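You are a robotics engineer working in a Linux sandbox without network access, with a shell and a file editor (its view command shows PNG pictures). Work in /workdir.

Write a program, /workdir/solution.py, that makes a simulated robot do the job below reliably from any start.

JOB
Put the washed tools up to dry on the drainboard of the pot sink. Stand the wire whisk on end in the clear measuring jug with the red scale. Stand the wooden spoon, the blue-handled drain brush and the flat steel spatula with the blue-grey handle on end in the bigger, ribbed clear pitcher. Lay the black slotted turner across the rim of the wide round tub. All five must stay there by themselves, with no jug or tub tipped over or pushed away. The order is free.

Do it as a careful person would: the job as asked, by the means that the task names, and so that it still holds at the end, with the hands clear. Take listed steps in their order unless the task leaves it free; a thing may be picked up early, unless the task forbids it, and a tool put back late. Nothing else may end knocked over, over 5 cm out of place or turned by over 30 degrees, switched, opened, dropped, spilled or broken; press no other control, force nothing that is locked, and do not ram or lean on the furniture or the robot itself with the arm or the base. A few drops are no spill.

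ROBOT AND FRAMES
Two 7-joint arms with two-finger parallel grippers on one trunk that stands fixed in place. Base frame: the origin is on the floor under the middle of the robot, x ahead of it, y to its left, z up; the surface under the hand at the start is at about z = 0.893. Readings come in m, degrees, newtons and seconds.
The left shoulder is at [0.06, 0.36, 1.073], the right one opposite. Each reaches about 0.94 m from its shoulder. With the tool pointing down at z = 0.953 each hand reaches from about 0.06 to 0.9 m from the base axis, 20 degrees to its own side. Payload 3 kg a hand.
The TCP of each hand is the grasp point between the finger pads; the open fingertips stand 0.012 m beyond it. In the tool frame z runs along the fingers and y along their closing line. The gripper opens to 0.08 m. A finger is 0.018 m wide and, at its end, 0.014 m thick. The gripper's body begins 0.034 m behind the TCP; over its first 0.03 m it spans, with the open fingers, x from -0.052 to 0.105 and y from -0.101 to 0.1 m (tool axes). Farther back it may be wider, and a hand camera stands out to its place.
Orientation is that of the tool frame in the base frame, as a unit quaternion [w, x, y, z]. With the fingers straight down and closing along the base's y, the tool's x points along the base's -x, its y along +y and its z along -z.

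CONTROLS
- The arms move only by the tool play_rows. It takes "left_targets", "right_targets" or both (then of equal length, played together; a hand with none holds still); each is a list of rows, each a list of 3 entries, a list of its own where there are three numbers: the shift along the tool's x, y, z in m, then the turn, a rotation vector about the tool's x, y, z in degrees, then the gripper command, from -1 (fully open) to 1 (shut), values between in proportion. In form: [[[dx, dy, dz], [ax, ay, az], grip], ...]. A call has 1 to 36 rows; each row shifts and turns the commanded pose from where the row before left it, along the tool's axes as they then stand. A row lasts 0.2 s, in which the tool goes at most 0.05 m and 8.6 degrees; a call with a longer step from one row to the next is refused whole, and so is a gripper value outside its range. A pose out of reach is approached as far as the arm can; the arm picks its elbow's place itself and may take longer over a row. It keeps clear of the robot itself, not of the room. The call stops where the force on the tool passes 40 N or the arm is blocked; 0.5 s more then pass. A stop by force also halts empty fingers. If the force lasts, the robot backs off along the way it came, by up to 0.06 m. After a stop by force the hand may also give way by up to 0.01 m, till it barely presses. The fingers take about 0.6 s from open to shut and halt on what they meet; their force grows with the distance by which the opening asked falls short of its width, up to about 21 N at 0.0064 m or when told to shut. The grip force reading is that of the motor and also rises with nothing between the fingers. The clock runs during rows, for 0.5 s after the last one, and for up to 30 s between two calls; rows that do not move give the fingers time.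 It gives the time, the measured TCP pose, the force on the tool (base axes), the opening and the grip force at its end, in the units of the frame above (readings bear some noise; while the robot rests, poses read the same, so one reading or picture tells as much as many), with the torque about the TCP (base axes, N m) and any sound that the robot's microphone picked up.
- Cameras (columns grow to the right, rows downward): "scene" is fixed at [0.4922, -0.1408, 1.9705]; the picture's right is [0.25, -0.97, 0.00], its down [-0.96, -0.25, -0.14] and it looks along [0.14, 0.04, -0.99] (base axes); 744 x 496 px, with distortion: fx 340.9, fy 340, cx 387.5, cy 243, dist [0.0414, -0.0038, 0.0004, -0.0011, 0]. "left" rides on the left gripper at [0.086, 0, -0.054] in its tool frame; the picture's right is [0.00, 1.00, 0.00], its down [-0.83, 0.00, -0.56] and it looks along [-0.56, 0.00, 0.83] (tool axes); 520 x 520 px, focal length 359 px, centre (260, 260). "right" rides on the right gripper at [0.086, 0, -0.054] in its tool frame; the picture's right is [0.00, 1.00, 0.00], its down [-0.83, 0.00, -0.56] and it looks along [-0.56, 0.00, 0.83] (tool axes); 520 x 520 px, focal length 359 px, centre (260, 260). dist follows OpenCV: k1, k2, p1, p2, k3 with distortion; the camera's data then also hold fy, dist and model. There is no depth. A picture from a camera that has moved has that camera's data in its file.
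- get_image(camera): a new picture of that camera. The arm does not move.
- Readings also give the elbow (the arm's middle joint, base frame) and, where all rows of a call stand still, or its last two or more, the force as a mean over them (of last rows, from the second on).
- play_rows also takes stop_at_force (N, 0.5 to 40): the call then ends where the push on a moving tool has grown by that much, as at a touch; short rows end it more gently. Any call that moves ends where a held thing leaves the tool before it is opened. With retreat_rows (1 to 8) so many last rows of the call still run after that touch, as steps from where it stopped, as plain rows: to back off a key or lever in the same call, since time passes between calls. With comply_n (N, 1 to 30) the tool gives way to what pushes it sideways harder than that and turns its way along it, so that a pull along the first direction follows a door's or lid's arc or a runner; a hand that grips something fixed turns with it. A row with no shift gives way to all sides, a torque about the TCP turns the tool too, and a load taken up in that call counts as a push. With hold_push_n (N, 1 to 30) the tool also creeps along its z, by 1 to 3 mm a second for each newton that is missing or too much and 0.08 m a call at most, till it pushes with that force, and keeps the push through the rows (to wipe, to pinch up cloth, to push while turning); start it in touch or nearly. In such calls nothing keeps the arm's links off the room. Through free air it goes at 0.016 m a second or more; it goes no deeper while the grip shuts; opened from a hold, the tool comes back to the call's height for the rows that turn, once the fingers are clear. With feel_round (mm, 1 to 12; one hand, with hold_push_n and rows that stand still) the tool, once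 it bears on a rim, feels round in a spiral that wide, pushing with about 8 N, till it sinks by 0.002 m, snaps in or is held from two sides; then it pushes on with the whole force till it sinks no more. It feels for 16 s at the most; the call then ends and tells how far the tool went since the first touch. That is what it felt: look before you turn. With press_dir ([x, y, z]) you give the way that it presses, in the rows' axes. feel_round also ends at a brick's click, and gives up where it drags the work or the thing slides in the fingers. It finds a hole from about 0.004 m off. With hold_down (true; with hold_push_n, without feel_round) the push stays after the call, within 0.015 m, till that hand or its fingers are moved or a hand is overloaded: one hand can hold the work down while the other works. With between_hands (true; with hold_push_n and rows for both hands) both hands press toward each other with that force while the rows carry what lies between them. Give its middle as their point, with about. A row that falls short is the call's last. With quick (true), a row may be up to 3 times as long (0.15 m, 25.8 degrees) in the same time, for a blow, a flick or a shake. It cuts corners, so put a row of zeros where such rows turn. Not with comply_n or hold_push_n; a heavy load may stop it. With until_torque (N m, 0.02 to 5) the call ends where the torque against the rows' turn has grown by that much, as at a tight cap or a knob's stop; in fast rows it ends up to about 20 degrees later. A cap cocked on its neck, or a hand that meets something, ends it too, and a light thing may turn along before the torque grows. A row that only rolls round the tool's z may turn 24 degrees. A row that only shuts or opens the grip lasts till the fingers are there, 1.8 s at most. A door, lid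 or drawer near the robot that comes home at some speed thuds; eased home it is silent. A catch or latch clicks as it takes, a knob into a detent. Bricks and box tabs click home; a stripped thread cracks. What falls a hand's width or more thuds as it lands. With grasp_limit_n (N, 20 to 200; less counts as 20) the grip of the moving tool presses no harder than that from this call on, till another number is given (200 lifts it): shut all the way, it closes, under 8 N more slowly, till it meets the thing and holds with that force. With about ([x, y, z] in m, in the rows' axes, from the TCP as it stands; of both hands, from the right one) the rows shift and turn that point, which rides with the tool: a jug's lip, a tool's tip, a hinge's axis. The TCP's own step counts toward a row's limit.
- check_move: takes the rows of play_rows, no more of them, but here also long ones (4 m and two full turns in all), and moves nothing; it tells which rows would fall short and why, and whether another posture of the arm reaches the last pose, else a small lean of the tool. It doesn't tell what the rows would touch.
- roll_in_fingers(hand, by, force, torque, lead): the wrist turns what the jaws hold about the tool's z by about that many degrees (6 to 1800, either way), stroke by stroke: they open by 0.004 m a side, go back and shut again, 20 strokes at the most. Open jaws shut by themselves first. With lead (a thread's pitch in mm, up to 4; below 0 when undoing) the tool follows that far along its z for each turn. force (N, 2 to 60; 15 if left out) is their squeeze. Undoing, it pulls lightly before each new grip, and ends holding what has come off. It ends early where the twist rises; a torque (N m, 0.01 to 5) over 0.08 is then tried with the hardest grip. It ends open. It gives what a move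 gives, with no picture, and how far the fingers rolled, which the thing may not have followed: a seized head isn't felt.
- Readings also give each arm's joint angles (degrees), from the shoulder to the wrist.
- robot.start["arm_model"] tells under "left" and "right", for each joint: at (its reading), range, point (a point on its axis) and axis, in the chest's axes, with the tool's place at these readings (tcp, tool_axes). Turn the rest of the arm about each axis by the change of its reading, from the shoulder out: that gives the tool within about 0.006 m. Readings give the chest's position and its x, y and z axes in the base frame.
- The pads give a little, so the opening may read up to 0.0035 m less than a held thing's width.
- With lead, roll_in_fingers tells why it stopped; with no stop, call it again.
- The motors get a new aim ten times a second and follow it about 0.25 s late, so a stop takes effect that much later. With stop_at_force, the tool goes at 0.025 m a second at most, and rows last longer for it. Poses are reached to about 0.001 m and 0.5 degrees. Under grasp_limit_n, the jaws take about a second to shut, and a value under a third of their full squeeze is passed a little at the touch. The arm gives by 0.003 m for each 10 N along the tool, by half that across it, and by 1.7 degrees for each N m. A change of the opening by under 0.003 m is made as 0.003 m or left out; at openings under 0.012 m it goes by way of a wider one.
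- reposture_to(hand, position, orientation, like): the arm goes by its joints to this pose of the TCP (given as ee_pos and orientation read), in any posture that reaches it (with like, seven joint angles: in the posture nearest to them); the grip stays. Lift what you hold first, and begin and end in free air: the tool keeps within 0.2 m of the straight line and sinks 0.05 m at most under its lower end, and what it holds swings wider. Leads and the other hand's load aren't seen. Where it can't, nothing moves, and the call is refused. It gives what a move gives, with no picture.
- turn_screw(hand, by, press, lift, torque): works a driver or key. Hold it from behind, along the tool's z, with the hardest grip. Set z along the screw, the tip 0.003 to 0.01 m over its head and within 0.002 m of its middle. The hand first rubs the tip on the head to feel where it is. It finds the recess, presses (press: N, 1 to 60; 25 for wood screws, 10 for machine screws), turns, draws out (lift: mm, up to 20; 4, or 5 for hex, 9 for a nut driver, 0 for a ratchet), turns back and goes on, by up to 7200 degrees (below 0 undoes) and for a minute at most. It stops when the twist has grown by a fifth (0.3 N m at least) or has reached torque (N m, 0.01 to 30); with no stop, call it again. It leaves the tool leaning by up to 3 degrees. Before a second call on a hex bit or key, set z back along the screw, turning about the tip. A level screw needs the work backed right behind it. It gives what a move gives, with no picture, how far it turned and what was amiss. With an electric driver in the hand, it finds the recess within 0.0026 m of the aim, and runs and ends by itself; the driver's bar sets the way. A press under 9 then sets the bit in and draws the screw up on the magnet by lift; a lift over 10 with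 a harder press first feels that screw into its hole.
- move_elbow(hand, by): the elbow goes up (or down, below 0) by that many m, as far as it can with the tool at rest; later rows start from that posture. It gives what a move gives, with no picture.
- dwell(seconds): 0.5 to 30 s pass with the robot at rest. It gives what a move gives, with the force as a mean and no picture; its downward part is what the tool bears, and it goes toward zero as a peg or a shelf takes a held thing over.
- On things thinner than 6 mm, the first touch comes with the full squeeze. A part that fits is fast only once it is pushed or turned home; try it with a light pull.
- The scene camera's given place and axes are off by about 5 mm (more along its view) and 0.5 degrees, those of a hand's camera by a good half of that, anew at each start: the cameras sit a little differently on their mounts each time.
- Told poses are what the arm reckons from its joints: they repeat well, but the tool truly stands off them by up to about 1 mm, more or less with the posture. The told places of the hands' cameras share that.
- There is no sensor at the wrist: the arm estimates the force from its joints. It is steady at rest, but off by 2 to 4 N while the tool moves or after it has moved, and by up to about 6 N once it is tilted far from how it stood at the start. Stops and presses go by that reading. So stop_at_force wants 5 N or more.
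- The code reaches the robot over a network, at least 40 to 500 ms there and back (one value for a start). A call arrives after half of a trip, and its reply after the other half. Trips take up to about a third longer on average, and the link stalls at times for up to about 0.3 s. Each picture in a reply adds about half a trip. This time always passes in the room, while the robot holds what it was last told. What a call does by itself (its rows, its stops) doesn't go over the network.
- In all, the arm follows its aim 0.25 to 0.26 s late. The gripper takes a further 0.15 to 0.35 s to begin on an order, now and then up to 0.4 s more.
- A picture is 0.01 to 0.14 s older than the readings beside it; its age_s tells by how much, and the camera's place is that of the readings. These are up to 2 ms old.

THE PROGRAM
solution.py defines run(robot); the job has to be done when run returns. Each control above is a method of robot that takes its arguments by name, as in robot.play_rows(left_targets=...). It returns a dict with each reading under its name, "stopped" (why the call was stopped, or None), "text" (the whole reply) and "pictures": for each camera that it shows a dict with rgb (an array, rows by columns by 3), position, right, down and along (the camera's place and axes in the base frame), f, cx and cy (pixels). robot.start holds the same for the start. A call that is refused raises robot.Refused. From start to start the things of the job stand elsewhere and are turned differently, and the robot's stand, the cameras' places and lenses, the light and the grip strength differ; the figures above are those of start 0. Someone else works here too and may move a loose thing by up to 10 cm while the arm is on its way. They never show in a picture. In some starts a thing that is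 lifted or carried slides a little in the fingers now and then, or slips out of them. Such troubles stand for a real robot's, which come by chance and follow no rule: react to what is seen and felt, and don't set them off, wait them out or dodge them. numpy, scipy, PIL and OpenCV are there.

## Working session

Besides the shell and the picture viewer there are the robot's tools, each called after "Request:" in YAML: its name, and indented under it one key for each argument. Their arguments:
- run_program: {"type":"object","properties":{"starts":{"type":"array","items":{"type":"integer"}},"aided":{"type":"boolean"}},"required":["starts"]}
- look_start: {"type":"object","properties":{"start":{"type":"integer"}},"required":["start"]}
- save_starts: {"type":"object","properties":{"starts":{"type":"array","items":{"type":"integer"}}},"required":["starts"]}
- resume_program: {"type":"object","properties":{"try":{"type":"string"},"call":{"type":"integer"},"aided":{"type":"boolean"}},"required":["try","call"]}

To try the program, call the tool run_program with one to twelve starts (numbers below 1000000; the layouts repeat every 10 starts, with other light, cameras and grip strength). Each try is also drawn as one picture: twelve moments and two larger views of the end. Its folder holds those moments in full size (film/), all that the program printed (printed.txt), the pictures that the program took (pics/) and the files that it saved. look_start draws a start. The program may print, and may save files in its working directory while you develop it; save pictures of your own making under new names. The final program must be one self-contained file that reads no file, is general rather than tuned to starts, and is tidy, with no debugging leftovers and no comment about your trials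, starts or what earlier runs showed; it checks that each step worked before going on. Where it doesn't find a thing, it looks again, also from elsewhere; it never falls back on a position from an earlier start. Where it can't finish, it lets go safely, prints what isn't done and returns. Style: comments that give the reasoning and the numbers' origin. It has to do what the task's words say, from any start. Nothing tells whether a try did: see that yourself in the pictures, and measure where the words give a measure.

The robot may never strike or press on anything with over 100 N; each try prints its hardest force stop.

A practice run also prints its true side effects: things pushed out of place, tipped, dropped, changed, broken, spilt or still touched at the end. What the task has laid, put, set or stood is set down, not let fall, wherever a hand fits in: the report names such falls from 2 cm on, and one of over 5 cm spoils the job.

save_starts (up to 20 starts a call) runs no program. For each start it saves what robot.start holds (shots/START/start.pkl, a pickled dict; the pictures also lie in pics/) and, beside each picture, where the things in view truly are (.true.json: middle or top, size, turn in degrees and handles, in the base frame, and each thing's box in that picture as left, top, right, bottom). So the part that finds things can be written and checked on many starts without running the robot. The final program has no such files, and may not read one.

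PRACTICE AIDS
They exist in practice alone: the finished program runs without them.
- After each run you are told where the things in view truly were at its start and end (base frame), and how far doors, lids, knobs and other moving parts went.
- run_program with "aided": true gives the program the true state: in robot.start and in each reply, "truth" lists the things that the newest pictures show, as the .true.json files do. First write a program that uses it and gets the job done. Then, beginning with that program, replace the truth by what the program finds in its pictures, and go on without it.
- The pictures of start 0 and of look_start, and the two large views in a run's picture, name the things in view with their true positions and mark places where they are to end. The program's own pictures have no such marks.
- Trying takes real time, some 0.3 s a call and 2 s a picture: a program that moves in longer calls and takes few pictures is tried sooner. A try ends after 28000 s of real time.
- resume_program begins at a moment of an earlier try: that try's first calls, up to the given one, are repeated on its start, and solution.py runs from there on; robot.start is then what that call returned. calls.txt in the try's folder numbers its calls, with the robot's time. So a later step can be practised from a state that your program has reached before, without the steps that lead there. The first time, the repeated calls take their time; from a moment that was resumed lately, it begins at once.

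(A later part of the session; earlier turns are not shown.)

```bash
cd /workdir; cat dev/p_job.py; cat dev/dbg.py
```

```text
ORDER = ("turner", "brush", "spoon", "spatula", "whisk")
HANDS = ("right", "left")
LOOKOUTS = [{hand: (x, side * y, z) for hand, side in zip(HANDS, (-1, 1))}
            for x, y, z in ((0.46, 0.56, 1.42), (0.30, 0.30, 1.48), (0.62, 0.45, 1.48))]
HOME_JOINTS = [-9, -13, -10, 86, 13, 107, -88]
BRISK, CARRYING, GENTLE, CREEPING = (0.045, 8), (0.03, 5), (0.012, 2.5), (0.0015, 1)
VESSEL_FOUND, TOOL_FOUND, TOOL_SURE = 0.3, 0.4, 0.55
VEILED = 0.15
ASKEW = [(0, 0.03), (0.03, 0), (0, 0.07), (0.07, 0), (0, 0.13), (0.13, 0), (0, 0.2), (0.2, 0), (0.1, 0.1)]


class Hitch(Exception):
    """A step did not work out; the job goes on from a new look."""


def other(hand):
    return HANDS[hand == "right"]


def lookout(hand, number=0, target=None):
    camera = np.array(LOOKOUTS[number][hand])
    return looking(camera, (0.62, 0.02 * np.sign(camera[1]), 0.93) if target is None else target)


class Body:
    def __init__(self, robot):
        self.robot, self.now = robot, robot.start
        self.arms = {hand: Arm(robot.start, hand) for hand in HANDS}
        self.grip = dict.fromkeys(HANDS, -1.0)
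        self.errors = {camera: np.zeros(6) for camera in MOUNT_PLAY}

    def pose(self, hand):
        return np.array(self.now[hand + "_ee_pos"]), Rot.from_quat(np.roll(self.now[hand + "_orientation"], -1)).as_matrix()

    def joints(self, hand):
        return np.radians(self.now[hand + "_joint angles"])

    def opening(self, hand):
        return self.now[hand + "_opening"]

    def holds(self, hand):
        return self.grip[hand] == 1 and self.opening(hand) > 0.002

    def bones(self, hand):
        """Capsules round the hand, the forearm and the upper arm."""
        (tcp,), _, (points,), _ = self.arms[hand].forward(self.joints(hand)[None])
        return [(0.7 * tcp + 0.3 * points[5], points[5], 0.11), (points[5], points[3], 0.08), (points[3], points[1], 0.08)]

    def views(self, pictures, near=None):
        balls = []
        for hand in HANDS:
            own = np.vstack([HAND, finger_balls(self.opening(hand))])
            _, _, points, axes = self.arms[hand].forward(self.joints(hand)[None])
            balls += [np.column_stack([in_world(self.pose(hand), own[:, :3]), own[:, 3] + 0.002]),
                      np.column_stack([self.arms[hand].link_balls(points, axes)[0], Arm.LINK_RADII])]
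            balls += [np.column_stack([np.linspace(a, b, 8), np.full(8, 0.06)]) for a, b, _ in self.bones(hand)[1:]]
        return [View(camera, picture, camera == near).mount(self.errors[camera]).hiding(np.vstack(balls))
                for camera, picture in pictures.items()]

    def look(self, near=None):
        return self.views({camera: self.robot.get_image(camera=camera)["pictures"][camera] for camera in MOUNT_PLAY}, near)

    def rows(self, hand, poses):
        return {hand + "_targets": [
            [(a[1].T @ (b[0] - a[0])).tolist(), Rot.from_matrix(a[1].T @ b[1]).as_rotvec(degrees=True).tolist(), self.grip[hand]]
            for a, b in zip([self.pose(hand)] + poses, poses)]}

    def can_follow(self, hand, path):
        stride = int(np.ceil(len(path) / 36))
        try:
            return hand + " hand would fall short" not in self.robot.check_move(**self.rows(hand, path[::-stride][::-1]))
        except self.robot.Refused:
            return False

    def move(self, hand, path, pace, touch=None):
        """Follow the poses. With touch (N), stop at a push of that much and return True; other stops are hitches."""
        steps, last = [], self.pose(hand)
        for pose in path:
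            steps += between(last, pose, max(1, int(np.ceil(max(np.divide(apart(last, pose), pace))))))
            last = pose
        # Rows are made from every so many poses, so that finely cut paths are not slower than coarse ones.
        rows_to, last = [], self.pose(hand)
        for pose, following in zip(steps, steps[1:] + [None]):
            if following is None or max(np.divide(apart(last, following), pace)) > 1.05:
                rows_to.append(pose)
                last = pose
        for k in range(0, len(rows_to), 35):
            part, held = rows_to[k:k + 35], self.holds(hand)
            part = between(self.pose(hand), part[0], 2) + part[1:]
            self.now = self.robot.play_rows(**self.rows(hand, part), **({"stop_at_force": touch} if touch else {}))
            if held and not self.holds(hand):
                raise Hitch("it slipped out of the fingers")
            if self.now["stopped"]:
                if touch:
                    return True
                raise Hitch(self.now["stopped"])
            if max(np.divide(apart(self.pose(hand), part[-1]), (0.012, 4))) > 1:
                raise Hitch("the arm fell short")
        return False

    def fingers(self, hand, opening):
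        self.grip[hand] = float(1 - opening / 0.04)
        self.now = self.robot.play_rows(**self.rows(hand, [self.pose(hand)]))

    def swing_to(self, hand, pose):
        quaternion = np.roll(Rot.from_matrix(pose[1]).as_quat(), 1)
        self.now = self.robot.reposture_to(hand=hand, position=pose[0].tolist(), orientation=quaternion.tolist(), like=HOME_JOINTS)


def behind(views, world, names):
    balls = [TOOLS[name].balls(world.tools[name]) for name in names if name in world.tools]
    return [view.hiding(np.vstack(balls)) for view in views] if balls else views


def coarse(views):
    return [view.shrunk(4) if view.near else view for view in views]


def locate_vessel(views, world, name):
    spots = world.spots(0.006, VESSELS[name].base)
    for neighbour, place in world.without(name).vessels.items():
        spots = spots[np.linalg.norm(spots - place[:2], axis=1) > VESSELS[neighbour].base + VESSELS[name].base]
    return find_vessel(views, VESSELS[name], spots, world.vessels.get(name))


def locate_tool(views, world, name):
    """The likeliest of: put away, flat on the board, lying askew on something."""
    tool, vessel, spots = TOOLS[name], VESSELS[HOME_OF[name]], world.spots(0.006, 0.015)
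    fits = [find_lying(views, world, tool, spots)]
    place = world.vessels.get(vessel.name)
    if place is not None and name == "turner":
        fits.append(find_lying(views, world, tool, place[:2] + disc(0.14, 0.006), [(vessel.height, vessel.height)]))
    elif place is not None:
        fits.append(find_standing(views, tool, vessel, place))
        fits[-1].score += VEILED
    if max(f.score for f in fits) < TOOL_SURE:
        fits.append(find_lying(views, world, tool, spots, ASKEW))
        fits[-1].score -= 0.04
    return max(fits, key=lambda f: f.score)


def revise_vessel(views, world, name):
    """Returns (whether it is seen, whether it has a new place)."""
    old = world.vessels.get(name)
    stay = 0 if old is None else vessel_score(views, VESSELS[name], old[None], 1.0)[0]
    place, score = locate_vessel(views, world, name)
    if score < max(VESSEL_FOUND, stay + 0.1):
        return stay > 0.75 * VESSEL_FOUND, False
    world.vessels[name] = place
    if old is None:
        return True, True
    for inside in (n for n in world.tools if HOME_OF[n] == name and world.tools[n][0][2] > BOARD + 0.08):
        world.tools[inside] = shifted(world.tools[inside], at_height((place - old)[:2], 0))
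    return True, np.linalg.norm((place - old)[:2]) > 0.008


def revise_tool(views, world, name, least, margin):
    """Returns (whether it is seen, whether it has a new pose)."""
    old = world.tools.get(name)
    stay = 0 if old is None else tool_score(views, TOOLS[name], old[0][None], old[1][None], 1.0)[0]
    stay += VEILED * (world.is_put(name) and name != "turner")
    fit = locate_tool(views, world, name)
    if fit.score < max(least, stay + margin):
        return stay > least, False
    world.tools[name] = fit.pose
    return True, old is None or np.linalg.norm(TOOLS[name].balls(old) - TOOLS[name].balls(fit.pose), axis=1).max() > 0.006


class Job:
    def __init__(self, robot):
        self.body, self.world, self.load = Body(robot), World(), None

    def attempt(self, step, *arguments):
        try:
            step(*arguments)
            return True
        except (Hitch, self.body.robot.Refused) as why:
            print("Hitch:", why)
            return False

    def stance(self, hand):
        body, world = self.body, copy.copy(self.world)
        world.robot = body.bones(other(hand)) + [(s - 0.3 * Z, s + 0.05 * Z, 0.08) for s in SHOULDERS.values()]
        return Record(arm=body.arms[hand], joints=body.joints(hand), pose=body.pose(hand), world=world,
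                      can_follow=lambda path: body.can_follow(hand, path))

    def take_stock(self, views):
        """Find everything in the views; returns the names of what was not found."""
        world = self.world
        if world.corner is None:
            corner, score = find_corner(views)
            if score < 0.3:
                return ["drainboard"]
            world.corner = corner
        clear = behind(views, world, world.put)
        missing = [name for name in ("tub", "jug", "pitcher") if not revise_vessel(clear, world, name)[0]]
        for name in ("brush", "spoon", "spatula", "turner", "whisk"):
            if revise_tool(views, world, name, TOOL_FOUND, 0)[0]:
                views = behind(views, world, [name])
            else:
                missing.append(name)
        return missing

    def survey(self, views=None):
        body = self.body
        missing = self.take_stock(views or body.look())
        for number in range(1, len(LOOKOUTS)):
            if not missing:
                break
            print("Looking again from elsewhere for:", ", ".join(missing))
            for hand in HANDS:
                self.attempt(body.swing_to, hand, lookout(hand, number))
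            views = body.look()[1:]
            for hand in HANDS:
                self.attempt(body.swing_to, hand, lookout(hand))
            missing = self.take_stock(views + body.look()[:1])
        self.world = self.world.without(*missing)

    def begin(self):
        body = self.body
        first = body.views({hand: body.robot.start["pictures"][hand] for hand in HANDS})
        for hand in HANDS:
            self.attempt(body.swing_to, hand, lookout(hand))
        views = body.look()
        for _ in range(2):
            self.take_stock(views)
            body.errors = mount_errors(views + first, self.world, body.errors)
            views = [view.mount(body.errors[view.camera]) for view in views]
            self.world = World()
        self.survey(views)

    def others_moved(self, views, tool):
        """Take note of whatever, apart from the tool, is clearly better seen elsewhere than at its known place."""
        world, views = self.world, far(views)
        if self.load:
            views = [view.hiding(tool.balls(out_of_hand(self.body.pose(self.load.hand), self.load.held))) for view in views]
        clear = behind(views, world, world.put)
        moved = [revise_vessel(clear, world, name)[1] for name in list(world.vessels)]
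        moved += [revise_tool(behind(views, world, set(world.tools) - {name}), world, name, TOOL_SURE - 0.05, 0.12)[1]
                  for name in list(world.tools) if name != tool.name]
        return any(moved)

    def pick_up(self, tool, plan):
        body, world, hand = self.body, self.world, plan.hand
        for _ in range(3):
            grasp = plan.grasp
            body.fingers(hand, grasp.opening)
            body.move(hand, plan.way, BRISK)
            body.move(hand, [shifted(grasp.pose, HOVER * Z)], CARRYING)
            views = body.look(hand)
            seen, moved = revise_tool(behind(coarse(views), world, set(world.tools) - {tool.name}), world, tool.name, 0.75 * TOOL_FOUND, 0.08)
            if not seen:
                raise Hitch("it is no longer in sight")
            if not (self.others_moved(views, tool) or moved):
                break
            print("Something has been moved; planning anew.")
            body.move(hand, [shifted(grasp.pose, 1.5 * LIFT * Z)], CARRYING)
            plan = best_plan(world, [self.stance(hand)], tool, plan.aside)
            if plan is None:
                raise Hitch("this hand cannot take it any more")
        else:
            raise Hitch("things do not keep their places")
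        if body.move(hand, [grasp.pose], GENTLE, touch=9) and apart(body.pose(hand), grasp.pose)[0] > 0.004:
            raise Hitch("the fingers came down on something")
        body.fingers(hand, 0)
        if abs(body.opening(hand) - grasp.width) > 0.006:
            body.fingers(hand, grasp.opening)
            raise Hitch("the fingers did not close on its handle")
        middle, axes = in_hand(body.pose(hand), world.tools.pop(tool.name))
        self.load = Record(hand=hand, held=(middle * (1, 0, 1), axes), opening=grasp.opening, snags=[])
        body.move(hand, [shifted(grasp.pose, LIFT * Z)], GENTLE)
        body.move(hand, plan.carry.way, CARRYING)

    def check_hold(self, views, tool):
        """Measure how the tool sits in the fingers; returns how far its tip has shifted."""
        old = self.load.held
        self.load.held = find_held(views, tool, self.body.pose(self.load.hand), old)
        return np.linalg.norm(self.load.held[0] - old[0] + tool.half * (self.load.held[1] - old[1])[:, 0])

    def set_down(self, tool, aside):
        body, load, hand = self.body, self.load, self.load.hand
        views = body.look(hand)
        self.check_hold(views, tool)
        self.others_moved(views, tool)
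        carry = best_carry(self.stance(hand), tool, load, placings(self.world, tool, load, aside))
        if carry is None:
            raise Hitch("there is no room to put it")
        body.move(hand, carry.way, CARRYING)
        body.move(hand, [carry.above], CARRYING)
        views, planned = body.look(hand), load.held
        if self.check_hold(views, tool) > 0.008 or self.others_moved(views, tool):
            body.move(hand, [carry.before], CARRYING)
            raise Hitch("the tool or its place has shifted")

        def regripped(pose):
            c, A = out_of_hand(pose, planned)
            R = A @ load.held[1].T
            return c - R @ load.held[0], R

        bottom = regripped(carry.bottom)
        if not body.move(hand, [regripped(carry.above), shifted(bottom, 0.008 * Z)], GENTLE, touch=9):
            body.move(hand, [shifted(bottom, -0.02 * Z)], CREEPING, touch=7)
        high = body.pose(hand)[0][2] - bottom[0][2]
        if high > 0.018:
            c, A = out_of_hand(bottom, load.held)
            load.snags.append(c + tool.half * A[:, 0])
            body.move(hand, [carry.above, carry.before], GENTLE)
            raise Hitch("it met something on the way down")
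        body.move(hand, [shifted(regripped(carry.lean), (high + 0.001) * Z)], GENTLE)
        body.fingers(hand, load.opening)
        self.world.tools[tool.name] = out_of_hand(body.pose(hand), load.held)
        body.move(hand, [shifted(regripped(carry.clear), high * Z)], GENTLE)

    def let_go(self, hand):
        """The last resort: lower what the hand holds until it bears on something, and only then open."""
        p, R = self.body.pose(hand)
        self.body.move(hand, [(at_height(p[:2], BOARD + 0.015), R)], GENTLE, touch=7)
        self.body.fingers(hand, self.load.opening)

    def withdraw(self, hand):
        body, s = self.body, self.stance(hand)
        outs = [shifted(s.pose, up * Z - back * s.pose[1][:, 2]) for up in (0.001, 0.12) for back in (0, 0.1)]
        home = lookout(hand)
        options = [Record(way=between(s.pose, out, 5) + way, close=[], cost=cost) for out in outs
                   for end, cost in ((home, 0), ((home[0], out[1]), 1.5)) for way in swings(out, end, (0, 0.1))]
        options = rated(s.world, s.arm, s.joints, options, body.opening(hand))
        way = (first_passable(s, options, options[0].cost + 20, asks=24) or options[0]).way
        body.move(hand, way[:5], CARRYING)
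        body.move(hand, way[5:], BRISK)

    def put_away(self, tool, plan):
        body, hand = self.body, plan.hand
        print("Taking the", tool.name, "with the", hand, "hand.")
        self.attempt(self.pick_up, tool, plan)
        if body.holds(hand):
            self.attempt(body.swing_to, other(hand), lookout(other(hand), target=body.pose(hand)[0] - 0.15 * Z))
        for aside in [plan.aside] * 5 + [True] * 2:
            if body.holds(hand):
                self.attempt(self.set_down, tool, aside)
        if body.holds(hand):
            self.attempt(self.let_go, hand)
        self.load = None
        self.attempt(self.withdraw, hand)
        for side in (hand, other(hand)):
            self.attempt(body.swing_to, side, lookout(side))

    def next_plan(self, names):
        stances = [self.stance(hand) for hand in HANDS]
        for aside, name in itertools.product((False, True), names):
            plan = best_plan(self.world, stances, TOOLS[name], aside)
            if plan:
                return TOOLS[name], plan
        return None, None

    def do(self):
        tries = dict.fromkeys(ORDER, 0)
        self.begin()
        while True:
            world = self.world
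            tool, plan = self.next_plan([n for n in ORDER if n in world.tools and HOME_OF[n] in world.vessels
                                         and not world.is_put(n) and tries[n] < 6])
            if plan is None:
                break
            tries[tool.name] += 1
            self.put_away(tool, plan)
            self.survey()
        left = [n for n in ORDER if not self.world.is_put(n)]
        print("Not done: " + ", ".join(left) if left else "All five tools are put up to dry.")


def run(robot):
    Job(robot).do()


# ---- development harness ----
import pickle, time
np.set_printoptions(linewidth=200, suppress=True, precision=3)
_T = {}
_S = Record(job=None, n=0, checks=0, fails=0)
_log = open("log.txt", "w")
def _say(*a): _print(*a, file=_log, flush=True)
_print = print
def print(*a):
    _print(*a); _say("##", *a)
class _Spy:
    def __init__(s, r): s.r, s.start, s.Refused, s.clock = r, r.start, r.Refused, 0; s.keep("", {}, r.start)
    def keep(s, k, a, reply):
        s.clock = reply.get("clock", s.clock)
        for o in reply.get("truth") or []: _T[o["name"]] = o
        if k == "check_move":
            _S.checks += 1
            if "short" in reply["text"]: _S.fails += 1; _say("  check:", reply["text"][:30], reply["text"][reply["text"].find("("):][:110])
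        elif reply.get("stopped"):
            h = [x for x in HANDS if x + "_targets" in a]
            _say("  stop:", reply["stopped"][:70], *[(reply[x + "_ee_pos"], reply[x + "_force"]) for x in h])
        return reply
    def __getattr__(s, k): return lambda **a: s.keep(k, a, getattr(s.r, k)(**a))
def _tool(name, pose):
    c, A = pose; t = _T.get(NAMES[name])
    return f"c {c} lean {np.degrees(np.arccos(-A[2, 0])):.0f} to {azimuth(-A[:, 0]):.0f}" + (f" err {((c - t['centre']) * 1000).round()}" if t else "")
def _wrap(name, after, before=lambda *a: None):
    f = globals()[name]
    def g(*a):
        b = before(*a); r = f(*a); after(r, b, *a); return r
    globals()[name] = g
_wrap("locate_tool", lambda r, b, *a: setattr(_S, "fit", r.score))
_wrap("locate_vessel", lambda r, b, *a: setattr(_S, "fit", r[1]))
def _after_vessel(r, old, views, world, name):
    if not _S.job.body.errors["left"].any(): return
    t = true_state(list(_T.values())).get(name); x = world.vessels.get(name)
    stay = 0 if old is None else vessel_score(views, VESSELS[name], old[None], 1.0)[0]
    if x is old and r[0]: _S.quiet.append(f"{name} {stay:.2f}/{_S.fit:.2f}")
    else: _say(f"  {name} {stay:.2f}/{_S.fit:.2f} {r[0]} {r[1]} at {x}" + ("" if t is None or x is None else f" err {((x - t)[:2] * 1000).round()}"))
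_wrap("revise_vessel", _after_vessel, lambda v, w, n: w.vessels.get(n))
def _after_tool(r, old, views, world, name, least, margin):
    if not _S.job.body.errors["left"].any(): return
    stay = 0 if old is None else tool_score(views, TOOLS[name], old[0][None], old[1][None], 1.0)[0] + VEILED * (old[1][2, 0] < -0.7)
    if not r[1] and (r[0] or margin > 0.1): _S.quiet.append(f"{name} {stay:.2f}/{_S.fit:.2f}")
    else: _say(f"  {name} {stay:.2f}/{_S.fit:.2f} {r[0]} {r[1]} put={world.is_put(name)}", _tool(name, world.tools[name]) if name in world.tools else "")
_wrap("revise_tool", _after_tool, lambda v, w, n, *a: w.tools.get(n))
def _after_held(r, b, views, tool, hand, old):
    u, top, x = DEBUG_HELD
    _say(f"  held {u:.2f}/{top:.2f} x {(x * (1, 1000, 1000, 1000, 1)).round(1)} {'same' if r is old else 'CHANGED'}", _tool(tool.name, out_of_hand(hand, r)))
_wrap("find_held", _after_held)
def _carry(c, tool, held):
    (m, A), (m2, A2) = out_of_hand(c.bottom, held), out_of_hand(c.lean, held); o = _S.job.world.vessels[HOME_OF[tool.name]][:2]
    return (f"cost {c.cost:.1f} head {azimuth(c.bottom[1][:, 2]):.0f} tip {apart(c.above, c.bottom)[1]:.0f} entry {(((m + tool.half * A[:, 0])[:2] - o) * 1000).round()}"
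            f" foot {(((m2 + tool.half * A2[:, 0])[:2] - o) * 1000).round()} lean {np.degrees(np.arccos(-A2[2, 0])):.0f} to {azimuth(-A2[:, 0]):.0f} z {c.bottom[0][2]:.4f}")
_wrap("best_carry", lambda r, b, st, tool, load, *a: len(a) == 1 and _say("  carry", r and _carry(r, tool, load.held)))
_wrap("best_plan", lambda r, b, w, st, tool, *a: _say("  plan", tool.name, r and f"{r.hand} aside={r.aside} total {r.cost:.1f} grasp {r.grasp.cost:.1f} open {r.grasp.opening:.3f} held {(r.grasp.held[0] * 1000).round()} " + _carry(r.carry, tool, r.grasp.held), f"checks {_S.checks}/{_S.fails}"))
def run(robot):
    robot = _Spy(robot); s = _S.job = Job(robot); _S.quiet = []
    def saving(near=None):
        if _S.quiet: _say("  same:", ", ".join(_S.quiet)); _S.quiet = []
        pics = {c: robot.get_image(camera=c)["pictures"][c] for c in MOUNT_PLAY}; _S.n += 1
        pickle.dump(dict(pics=pics, near=near, now={k: v for k, v in s.body.now.items() if k not in ("pictures", "text", "truth")}, truth=list(_T.values()), errors=s.body.errors,
                         world=dict(vars(s.world)), held=s.load and s.load.held, start={k: v for k, v in robot.start.items() if k not in ("pictures", "truth")}), open(f"look_{_S.n:02d}.pkl", "wb"))
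        _say(f"-- look {_S.n} t={robot.clock} cpu={time.process_time():.0f}")
        return s.body.views(pics, near)
    s.body.look = saving
    s.do(); _say("  same:", ", ".join(_S.quiet))
```

```bash
cd /workdir; cat runs/010_start45/log.txt | cut -c1-260; ls runs/010_start45 runs/010_start45/film
```

```text
-- look 1 t=6.8 cpu=0
  tub 0.00/0.56 True True at [0.728 0.153 0.   ] err [-2.  3.]
  jug 0.00/0.84 True True at [ 0.653 -0.197 -0.845] err [3. 3.]
  pitcher 0.00/0.60 True True at [  0.774  -0.056 270.112] err [4. 4.]
  brush 0.00/0.72 True True put=False c [0.42  0.141 0.908] lean 90 to -180 err [0. 1. 0.]
  spoon 0.00/0.66 True True put=False c [0.422 0.232 0.9  ] lean 91 to -180 err [ 2.  2. -1.]
  spatula 0.00/0.66 True True put=False c [0.469 0.042 0.898] lean 89 to 0 err [2. 2. 0.]
  turner 0.00/0.72 True True put=False c [ 0.473 -0.047  0.903] lean 90 to -0 err [2. 1. 0.]
  whisk 0.00/0.57 True True put=False c [ 0.391 -0.155  0.913] lean 94 to -0 err [12.  4. -7.]
  tub 0.00/0.55 True True at [0.728 0.151 1.439] err [-2.  1.]
  jug 0.00/0.84 True True at [ 0.652 -0.199 -0.711] err [2. 1.]
  pitcher 0.00/0.60 True True at [  0.773  -0.058 267.399] err [3. 2.]
  brush 0.00/0.74 True True put=False c [0.42  0.14  0.908] lean 90 to -180 err [-0. -0.  0.]
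  spoon 0.00/0.73 True True put=False c [0.422 0.23  0.9  ] lean 91 to -180 err [ 2.  0. -1.]
  spatula 0.00/0.68 True True put=False c [0.468 0.04  0.898] lean 89 to 0 err [1. 0. 0.]
  turner 0.00/0.72 True True put=False c [ 0.473 -0.048  0.903] lean 90 to -1 err [ 2. -0.  0.]
  whisk 0.00/0.58 True True put=False c [ 0.389 -0.157  0.913] lean 94 to -1 err [10.  2. -7.]
  plan turner left aside=False total 0.9 grasp 0.0 open 0.049 held [-62.  -0.   3.] cost 0.6 head -30 tip 0 entry [-141.   81.] foot [-141.   81.] lean 90 to -30 z 1.0142 checks 3/0
## Taking the turner with the left hand.
-- look 2 t=33.5 cpu=17
  turner -0.01/0.49 True True put=False c [ 0.517 -0.089  0.903] lean 90 to -4 err [-1.  2.  0.]
## Something has been moved; planning anew.
  plan turner left aside=False total 1.7 grasp 0.4 open 0.049 held [-61.  -0.  -4.] cost 1.0 head -110 tip 0 entry [ 56. 153.] foot [ 56. 153.] lean 90 to -110 z 1.0153 checks 5/0
  same: tub 0.53/0.53, jug 0.89/0.89, pitcher 0.64/0.64, brush 0.45/0.45, spoon 0.48/0.50, spatula 0.29/0.38, whisk 0.54/0.56
-- look 3 t=46.2 cpu=22
  same: turner 0.43/0.51, tub 0.54/0.54, jug 0.87/0.88, pitcher 0.63/0.63, brush 0.48/0.48, spoon 0.32/0.34, spatula 0.22/0.33, whisk 0.53/0.54
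-- look 4 t=74.4 cpu=28
  held 0.75/0.78 x [-0.7 -0.5 -1.1  0.5 -1.5] same c [0.729 0.152 1.07 ] lean 90 to -111 err [2. 1. 1.]
  tub 0.37/0.49 True True at [0.726 0.142 2.223] err [-4. -8.]
  carry cost 0.0 head -109 tip 0 entry [ 56. 153.] foot [ 56. 153.] lean 90 to -110 z 1.0162
  same: jug 0.94/0.94, pitcher 0.61/0.62, brush 0.68/0.69, spoon 0.53/0.54, spatula 0.68/0.68, whisk 0.60/0.60
-- look 5 t=81.6 cpu=31
  held 0.69/0.79 x [-0.4 -1.8 -1.3  0.7 -1.5] CHANGED c [0.725 0.141 1.073] lean 90 to -110 err [ 1. -0.  3.]
  stop: stopped in row 11 (left hand): the force on the tool changed by as muc ([0.7059, 0.0851, 1.0145], [0.7, -1.1, 1.9])
  same: tub 0.41/0.41, jug 0.94/0.94, pitcher 0.61/0.61, brush 0.68/0.68, spoon 0.51/0.52, spatula 0.68/0.69, whisk 0.59/0.60
-- look 6 t=107.0 cpu=35
  plan brush left aside=False total 2.6 grasp 0.0 open 0.059 held [-80.  -0.   0.] cost 1.7 head 23 tip 0 entry [-12.   0.] foot [26.  3.] lean 6 to 23 z 1.1380 checks 12/0
## Taking the brush with the left hand.
  same: tub 0.44/0.53, jug 0.84/0.84, pitcher 0.60/0.60, brush 0.74/0.74, spoon 0.73/0.73, spatula 0.68/0.68, turner 0.59/0.63, whisk 0.59/0.60
-- look 7 t=122.1 cpu=40
  same: brush 0.59/0.59, tub 0.47/0.55, jug 0.94/0.95, pitcher 0.61/0.61, spoon 0.51/0.52, spatula 0.69/0.69, whisk 0.59/0.59, turner 0.65/0.66
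-- look 8 t=147.6 cpu=43
  held 0.66/0.90 x [ 0.5  0.2  2.8  1.8 -0.1] CHANGED c [ 0.646 -0.107  1.248] lean 1 to -158 err [-0.  1.  2.]
  carry cost 0.6 head 23 tip 0 entry [-12.   0.] foot [26.  3.] lean 6 to 23 z 1.1384
  same: tub 0.49/0.57, jug 0.71/0.72, pitcher 0.63/0.64, spoon 0.54/0.55, spatula 0.72/0.72, whisk 0.51/0.61, turner 0.58/0.59
-- look 9 t=156.3 cpu=47
  held 0.39/0.76 x [ 0.2  1.   1.3  1.1 -0.1] CHANGED c [ 0.762 -0.058  1.25 ] lean 0 to -171 err [2. 0. 2.]
  stop: stopped in row 10 (left hand): the force on the tool changed by as muc ([0.7565, -0.0593, 1.1399], [-0.3, -0.2, -2.6])
  same: tub 0.51/0.57, jug 0.74/0.76, pitcher 0.56/0.60, spoon 0.37/0.43, spatula 0.49/0.49, whisk 0.60/0.62, turner 0.65/0.67
-- look 10 t=188.7 cpu=51
  brush 0.64/0.70 True True put=True c [ 0.811 -0.046  1.056] lean 7 to 29 err [-1.  1. -2.]
  plan spoon right aside=False total 7.3 grasp 0.7 open 0.042 held [-92.   0.  11.] cost 6.0 head 53 tip 0 entry [-12. -20.] foot [  4. -18.] lean 14 to -22 z 1.1400 checks 19/0
## Taking the spoon with the right hand.
  same: tub 0.44/0.52, jug 0.84/0.85, pitcher 0.61/0.61, spoon 0.72/0.72, spatula 0.67/0.67, turner 0.62/0.62, whisk 0.56/0.56
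-- look 11 t=208.0 cpu=57
  tub 0.41/0.58 True True at [0.727 0.153 0.   ] err [-3.  3.]
  turner 0.51/0.68 True True put=True c [0.723 0.14  1.011] lean 90 to -107 err [-2. -1.  3.]
## Something has been moved; planning anew.
  plan spoon right aside=False total 6.7 grasp 0.7 open 0.042 held [-92.   0.  11.] cost 5.9 head 53 tip 0 entry [-12. -20.] foot [  4. -18.] lean 14 to -22 z 1.1400 checks 22/0
  same: spoon 0.70/0.73, jug 0.82/0.83, pitcher 0.66/0.67, spatula 0.80/0.80, whisk 0.51/0.51, brush 0.75/0.80
-- look 12 t=220.4 cpu=62
  same: spoon 0.70/0.73, tub 0.57/0.57, jug 0.82/0.82, pitcher 0.66/0.68, spatula 0.79/0.79, whisk 0.50/0.51, turner 0.68/0.68, brush 0.75/0.81
-- look 13 t=246.7 cpu=66
  held 0.38/0.89 x [3.7 0.9 0.8 2.8 0.3] CHANGED c [ 0.686 -0.177  1.24 ] lean 3 to -124 err [ 2.  1. -2.]
  carry cost 5.5 head 53 tip 0 entry [-12. -20.] foot [  4. -18.] lean 14 to -22 z 1.1409
  same: tub 0.60/0.60, jug 0.83/0.83, pitcher 0.72/0.75, spatula 0.71/0.71, whisk 0.59/0.59, turner 0.71/0.71, brush 0.79/0.82
-- look 14 t=256.0 cpu=70
  held 0.71/0.85 x [-0.2  4.4  1.3  3.   0.4] CHANGED c [ 0.76  -0.078  1.236] lean 0 to 39 err [ 2.  1. -3.]
  stop: stopped in row 13 (right hand): the force on the tool changed by as mu ([0.7534, -0.0872, 1.1404], [0.6, -2.2, -0.6])
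  same: tub 0.60/0.60, jug 0.82/0.83, pitcher 0.69/0.73, spatula 0.71/0.71, whisk 0.60/0.60, turner 0.71/0.71, brush 0.77/0.80
-- look 15 t=292.6 cpu=74
  brush 0.24/0.72 True True put=True c [ 0.794 -0.052  1.057] lean 0 to -16 err [0. 1. 0.]
  spoon 0.14/0.56 True True put=True c [ 0.813 -0.067  1.031] lean 27 to 30 err [3. 2. 1.]
  plan spatula right aside=False total 2.7 grasp 0.0 open 0.055 held [-66.   0.   7.] cost 2.4 head -22 tip 0 entry [-24.  12.] foot [-30.  -3.] lean 21 to 68 z 1.1410 checks 27/0
## Taking the spatula with the right hand.
  same: tub 0.52/0.52, jug 0.86/0.86, pitcher 0.56/0.58, spatula 0.67/0.68, turner 0.57/0.59, whisk 0.59/0.59
-- look 16 t=308.4 cpu=80
  same: spatula 0.45/0.48, tub 0.56/0.56, jug 0.79/0.80, pitcher 0.60/0.63, whisk 0.32/0.38, turner 0.63/0.65, brush 0.70/0.72, spoon 0.56/0.57
-- look 17 t=330.2 cpu=86
  held 0.58/1.02 x [ 4.9 -0.1  3.   3.   0.2] CHANGED c [0.635 0.001 1.266] lean 5 to 157 err [2. 0. 1.]
  carry cost 2.1 head -37 tip 0 entry [-20.  12.] foot [-32.  -4.] lean 25 to 53 z 1.1426
  same: tub 0.52/0.56, jug 0.84/0.84, pitcher 0.55/0.58, whisk 0.50/0.50, turner 0.49/0.57, brush 0.72/0.73, spoon 0.58/0.59
-- look 18 t=342.6 cpu=93
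  held 0.97/1.01 x [ 0.   0.6 -0.   3.2  0.3] same c [ 0.752 -0.045  1.266] lean 0 to -80 err [ 1. -1.  1.]
  stop: stopped in row 10 (right hand): the force on the tool changed by as mu ([0.7443, -0.0403, 1.1428], [-1.2, -1.4, 1.2])
  same: tub 0.41/0.44, jug 0.76/0.77, pitcher 0.52/0.55, whisk 0.49/0.50, turner 0.48/0.53, brush 0.46/0.49, spoon 0.41/0.46
-- look 19 t=378.9 cpu=101
  pitcher 0.45/0.60 True False at [  0.767  -0.057 264.242] err [ 0. -3.]
  spoon 0.42/0.50 True True put=True c [ 0.81  -0.065  1.032] lean 26 to 25 err [5. 2. 2.]
  spatula 0.03/0.71 True True put=True c [ 0.808 -0.016  1.057] lean 27 to 51 err [ 7. -6. -7.]
  plan whisk left aside=False total 2.0 grasp 0.0 open 0.050 held [-70.  -0.  -0.] cost 1.7 head 15 tip 0 entry [0. 0.] foot [-16.  -4.] lean 24 to 15 z 1.1120 checks 33/0
## Taking the whisk with the left hand.
  same: tub 0.52/0.53, jug 0.88/0.89, brush 0.60/0.70, turner 0.58/0.58, whisk 0.59/0.59
-- look 20 t=397.3 cpu=108
  brush 0.71/0.87 True True put=True c [ 0.785 -0.056  1.061] lean 8 to 50 err [-6. -7.  4.]
## Something has been moved; planning anew.
  plan whisk left aside=False total 1.8 grasp 0.0 open 0.050 held [-70.  -0.  -0.] cost 1.7 head 15 tip 0 entry [0. 0.] foot [-16.  -4.] lean 24 to 15 z 1.1120 checks 35/0
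  same: whisk 0.39/0.41, tub 0.53/0.55, jug 0.96/0.97, pitcher 0.70/0.70, turner 0.64/0.65, spoon 0.54/0.58, spatula 0.69/0.71
-- look 21 t=410.9 cpu=114
  same: whisk 0.40/0.42, tub 0.54/0.56, jug 0.97/0.98, pitcher 0.71/0.72, turner 0.64/0.65, brush 0.88/0.87, spoon 0.54/0.58, spatula 0.69/0.73
-- look 22 t=432.6 cpu=120
  held 0.17/0.33 x [-0.5  3.2  0.1  1.5  0.4] same c [ 0.526 -0.235  1.202] lean 0 to 97 err [ 5.  2. 10.]
  carry cost 1.4 head 15 tip 0 entry [0. 0.] foot [-16.  -4.] lean 24 to 15 z 1.1123
  same: tub 0.47/0.49, jug 0.98/0.98, pitcher 0.70/0.70, turner 0.63/0.64, brush 0.83/0.83, spoon 0.52/0.58, spatula 0.70/0.72
-- look 23 t=441.9 cpu=125
  held 0.05/0.25 x [-0.9  3.4  0.7  2.   0.4] same c [ 0.652 -0.2    1.202] lean 0 to 97 err [ 5.  2. 10.]
  stop: stopped in row 6 (left hand): the force on the tool changed by as much ([0.6533, -0.2001, 1.1212], [-0.8, -2.3, -0.5])
  same: tub 0.50/0.50, jug 0.76/0.77, pitcher 0.74/0.75, turner 0.58/0.58, brush 0.64/0.64, spoon 0.52/0.57, spatula 0.68/0.71
-- look 24 t=473.0 cpu=129
  brush 0.45/0.66 True True put=True c [ 0.792 -0.049  1.057] lean 1 to 142 err [1. 0. 0.]
  spoon 0.41/0.46 True True put=True c [ 0.815 -0.065  1.035] lean 23 to 30 err [10.  2.  5.]
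  spatula 0.60/0.62 True True put=True c [ 0.809 -0.019  1.055] lean 27 to 54 err [ 8. -9. -9.]
  whisk 0.44/0.56 True True put=True c [ 0.687 -0.191  1.025] lean 28 to 15 err [ 7.  3. -2.]
## All five tools are put up to dry.
  same: tub 0.52/0.53, jug 0.79/0.83, pitcher 0.59/0.59, turner 0.60/0.60
runs/010_start45:
calls.txt
film
film.png
log.txt
look_01.pkl
look_02.pkl
look_03.pkl
look_04.pkl
look_05.pkl
look_06.pkl
look_07.pkl
look_08.pkl
look_09.pkl
look_10.pkl
look_11.pkl
look_12.pkl
look_13.pkl
look_14.pkl
look_15.pkl
look_16.pkl
look_17.pkl
look_18.pkl
look_19.pkl
look_20.pkl
look_21.pkl
look_22.pkl
look_23.pkl
look_24.pkl
pics
printed.txt
solution.py

runs/010_start45/film:
00_0s.png
01_41s.png
02_69s.png
03_94s.png
04_129s.png
05_179s.png
06_220s.png
07_270s.png
08_330s.png
09_411s.png
10_442s.png
11_474s.png
```

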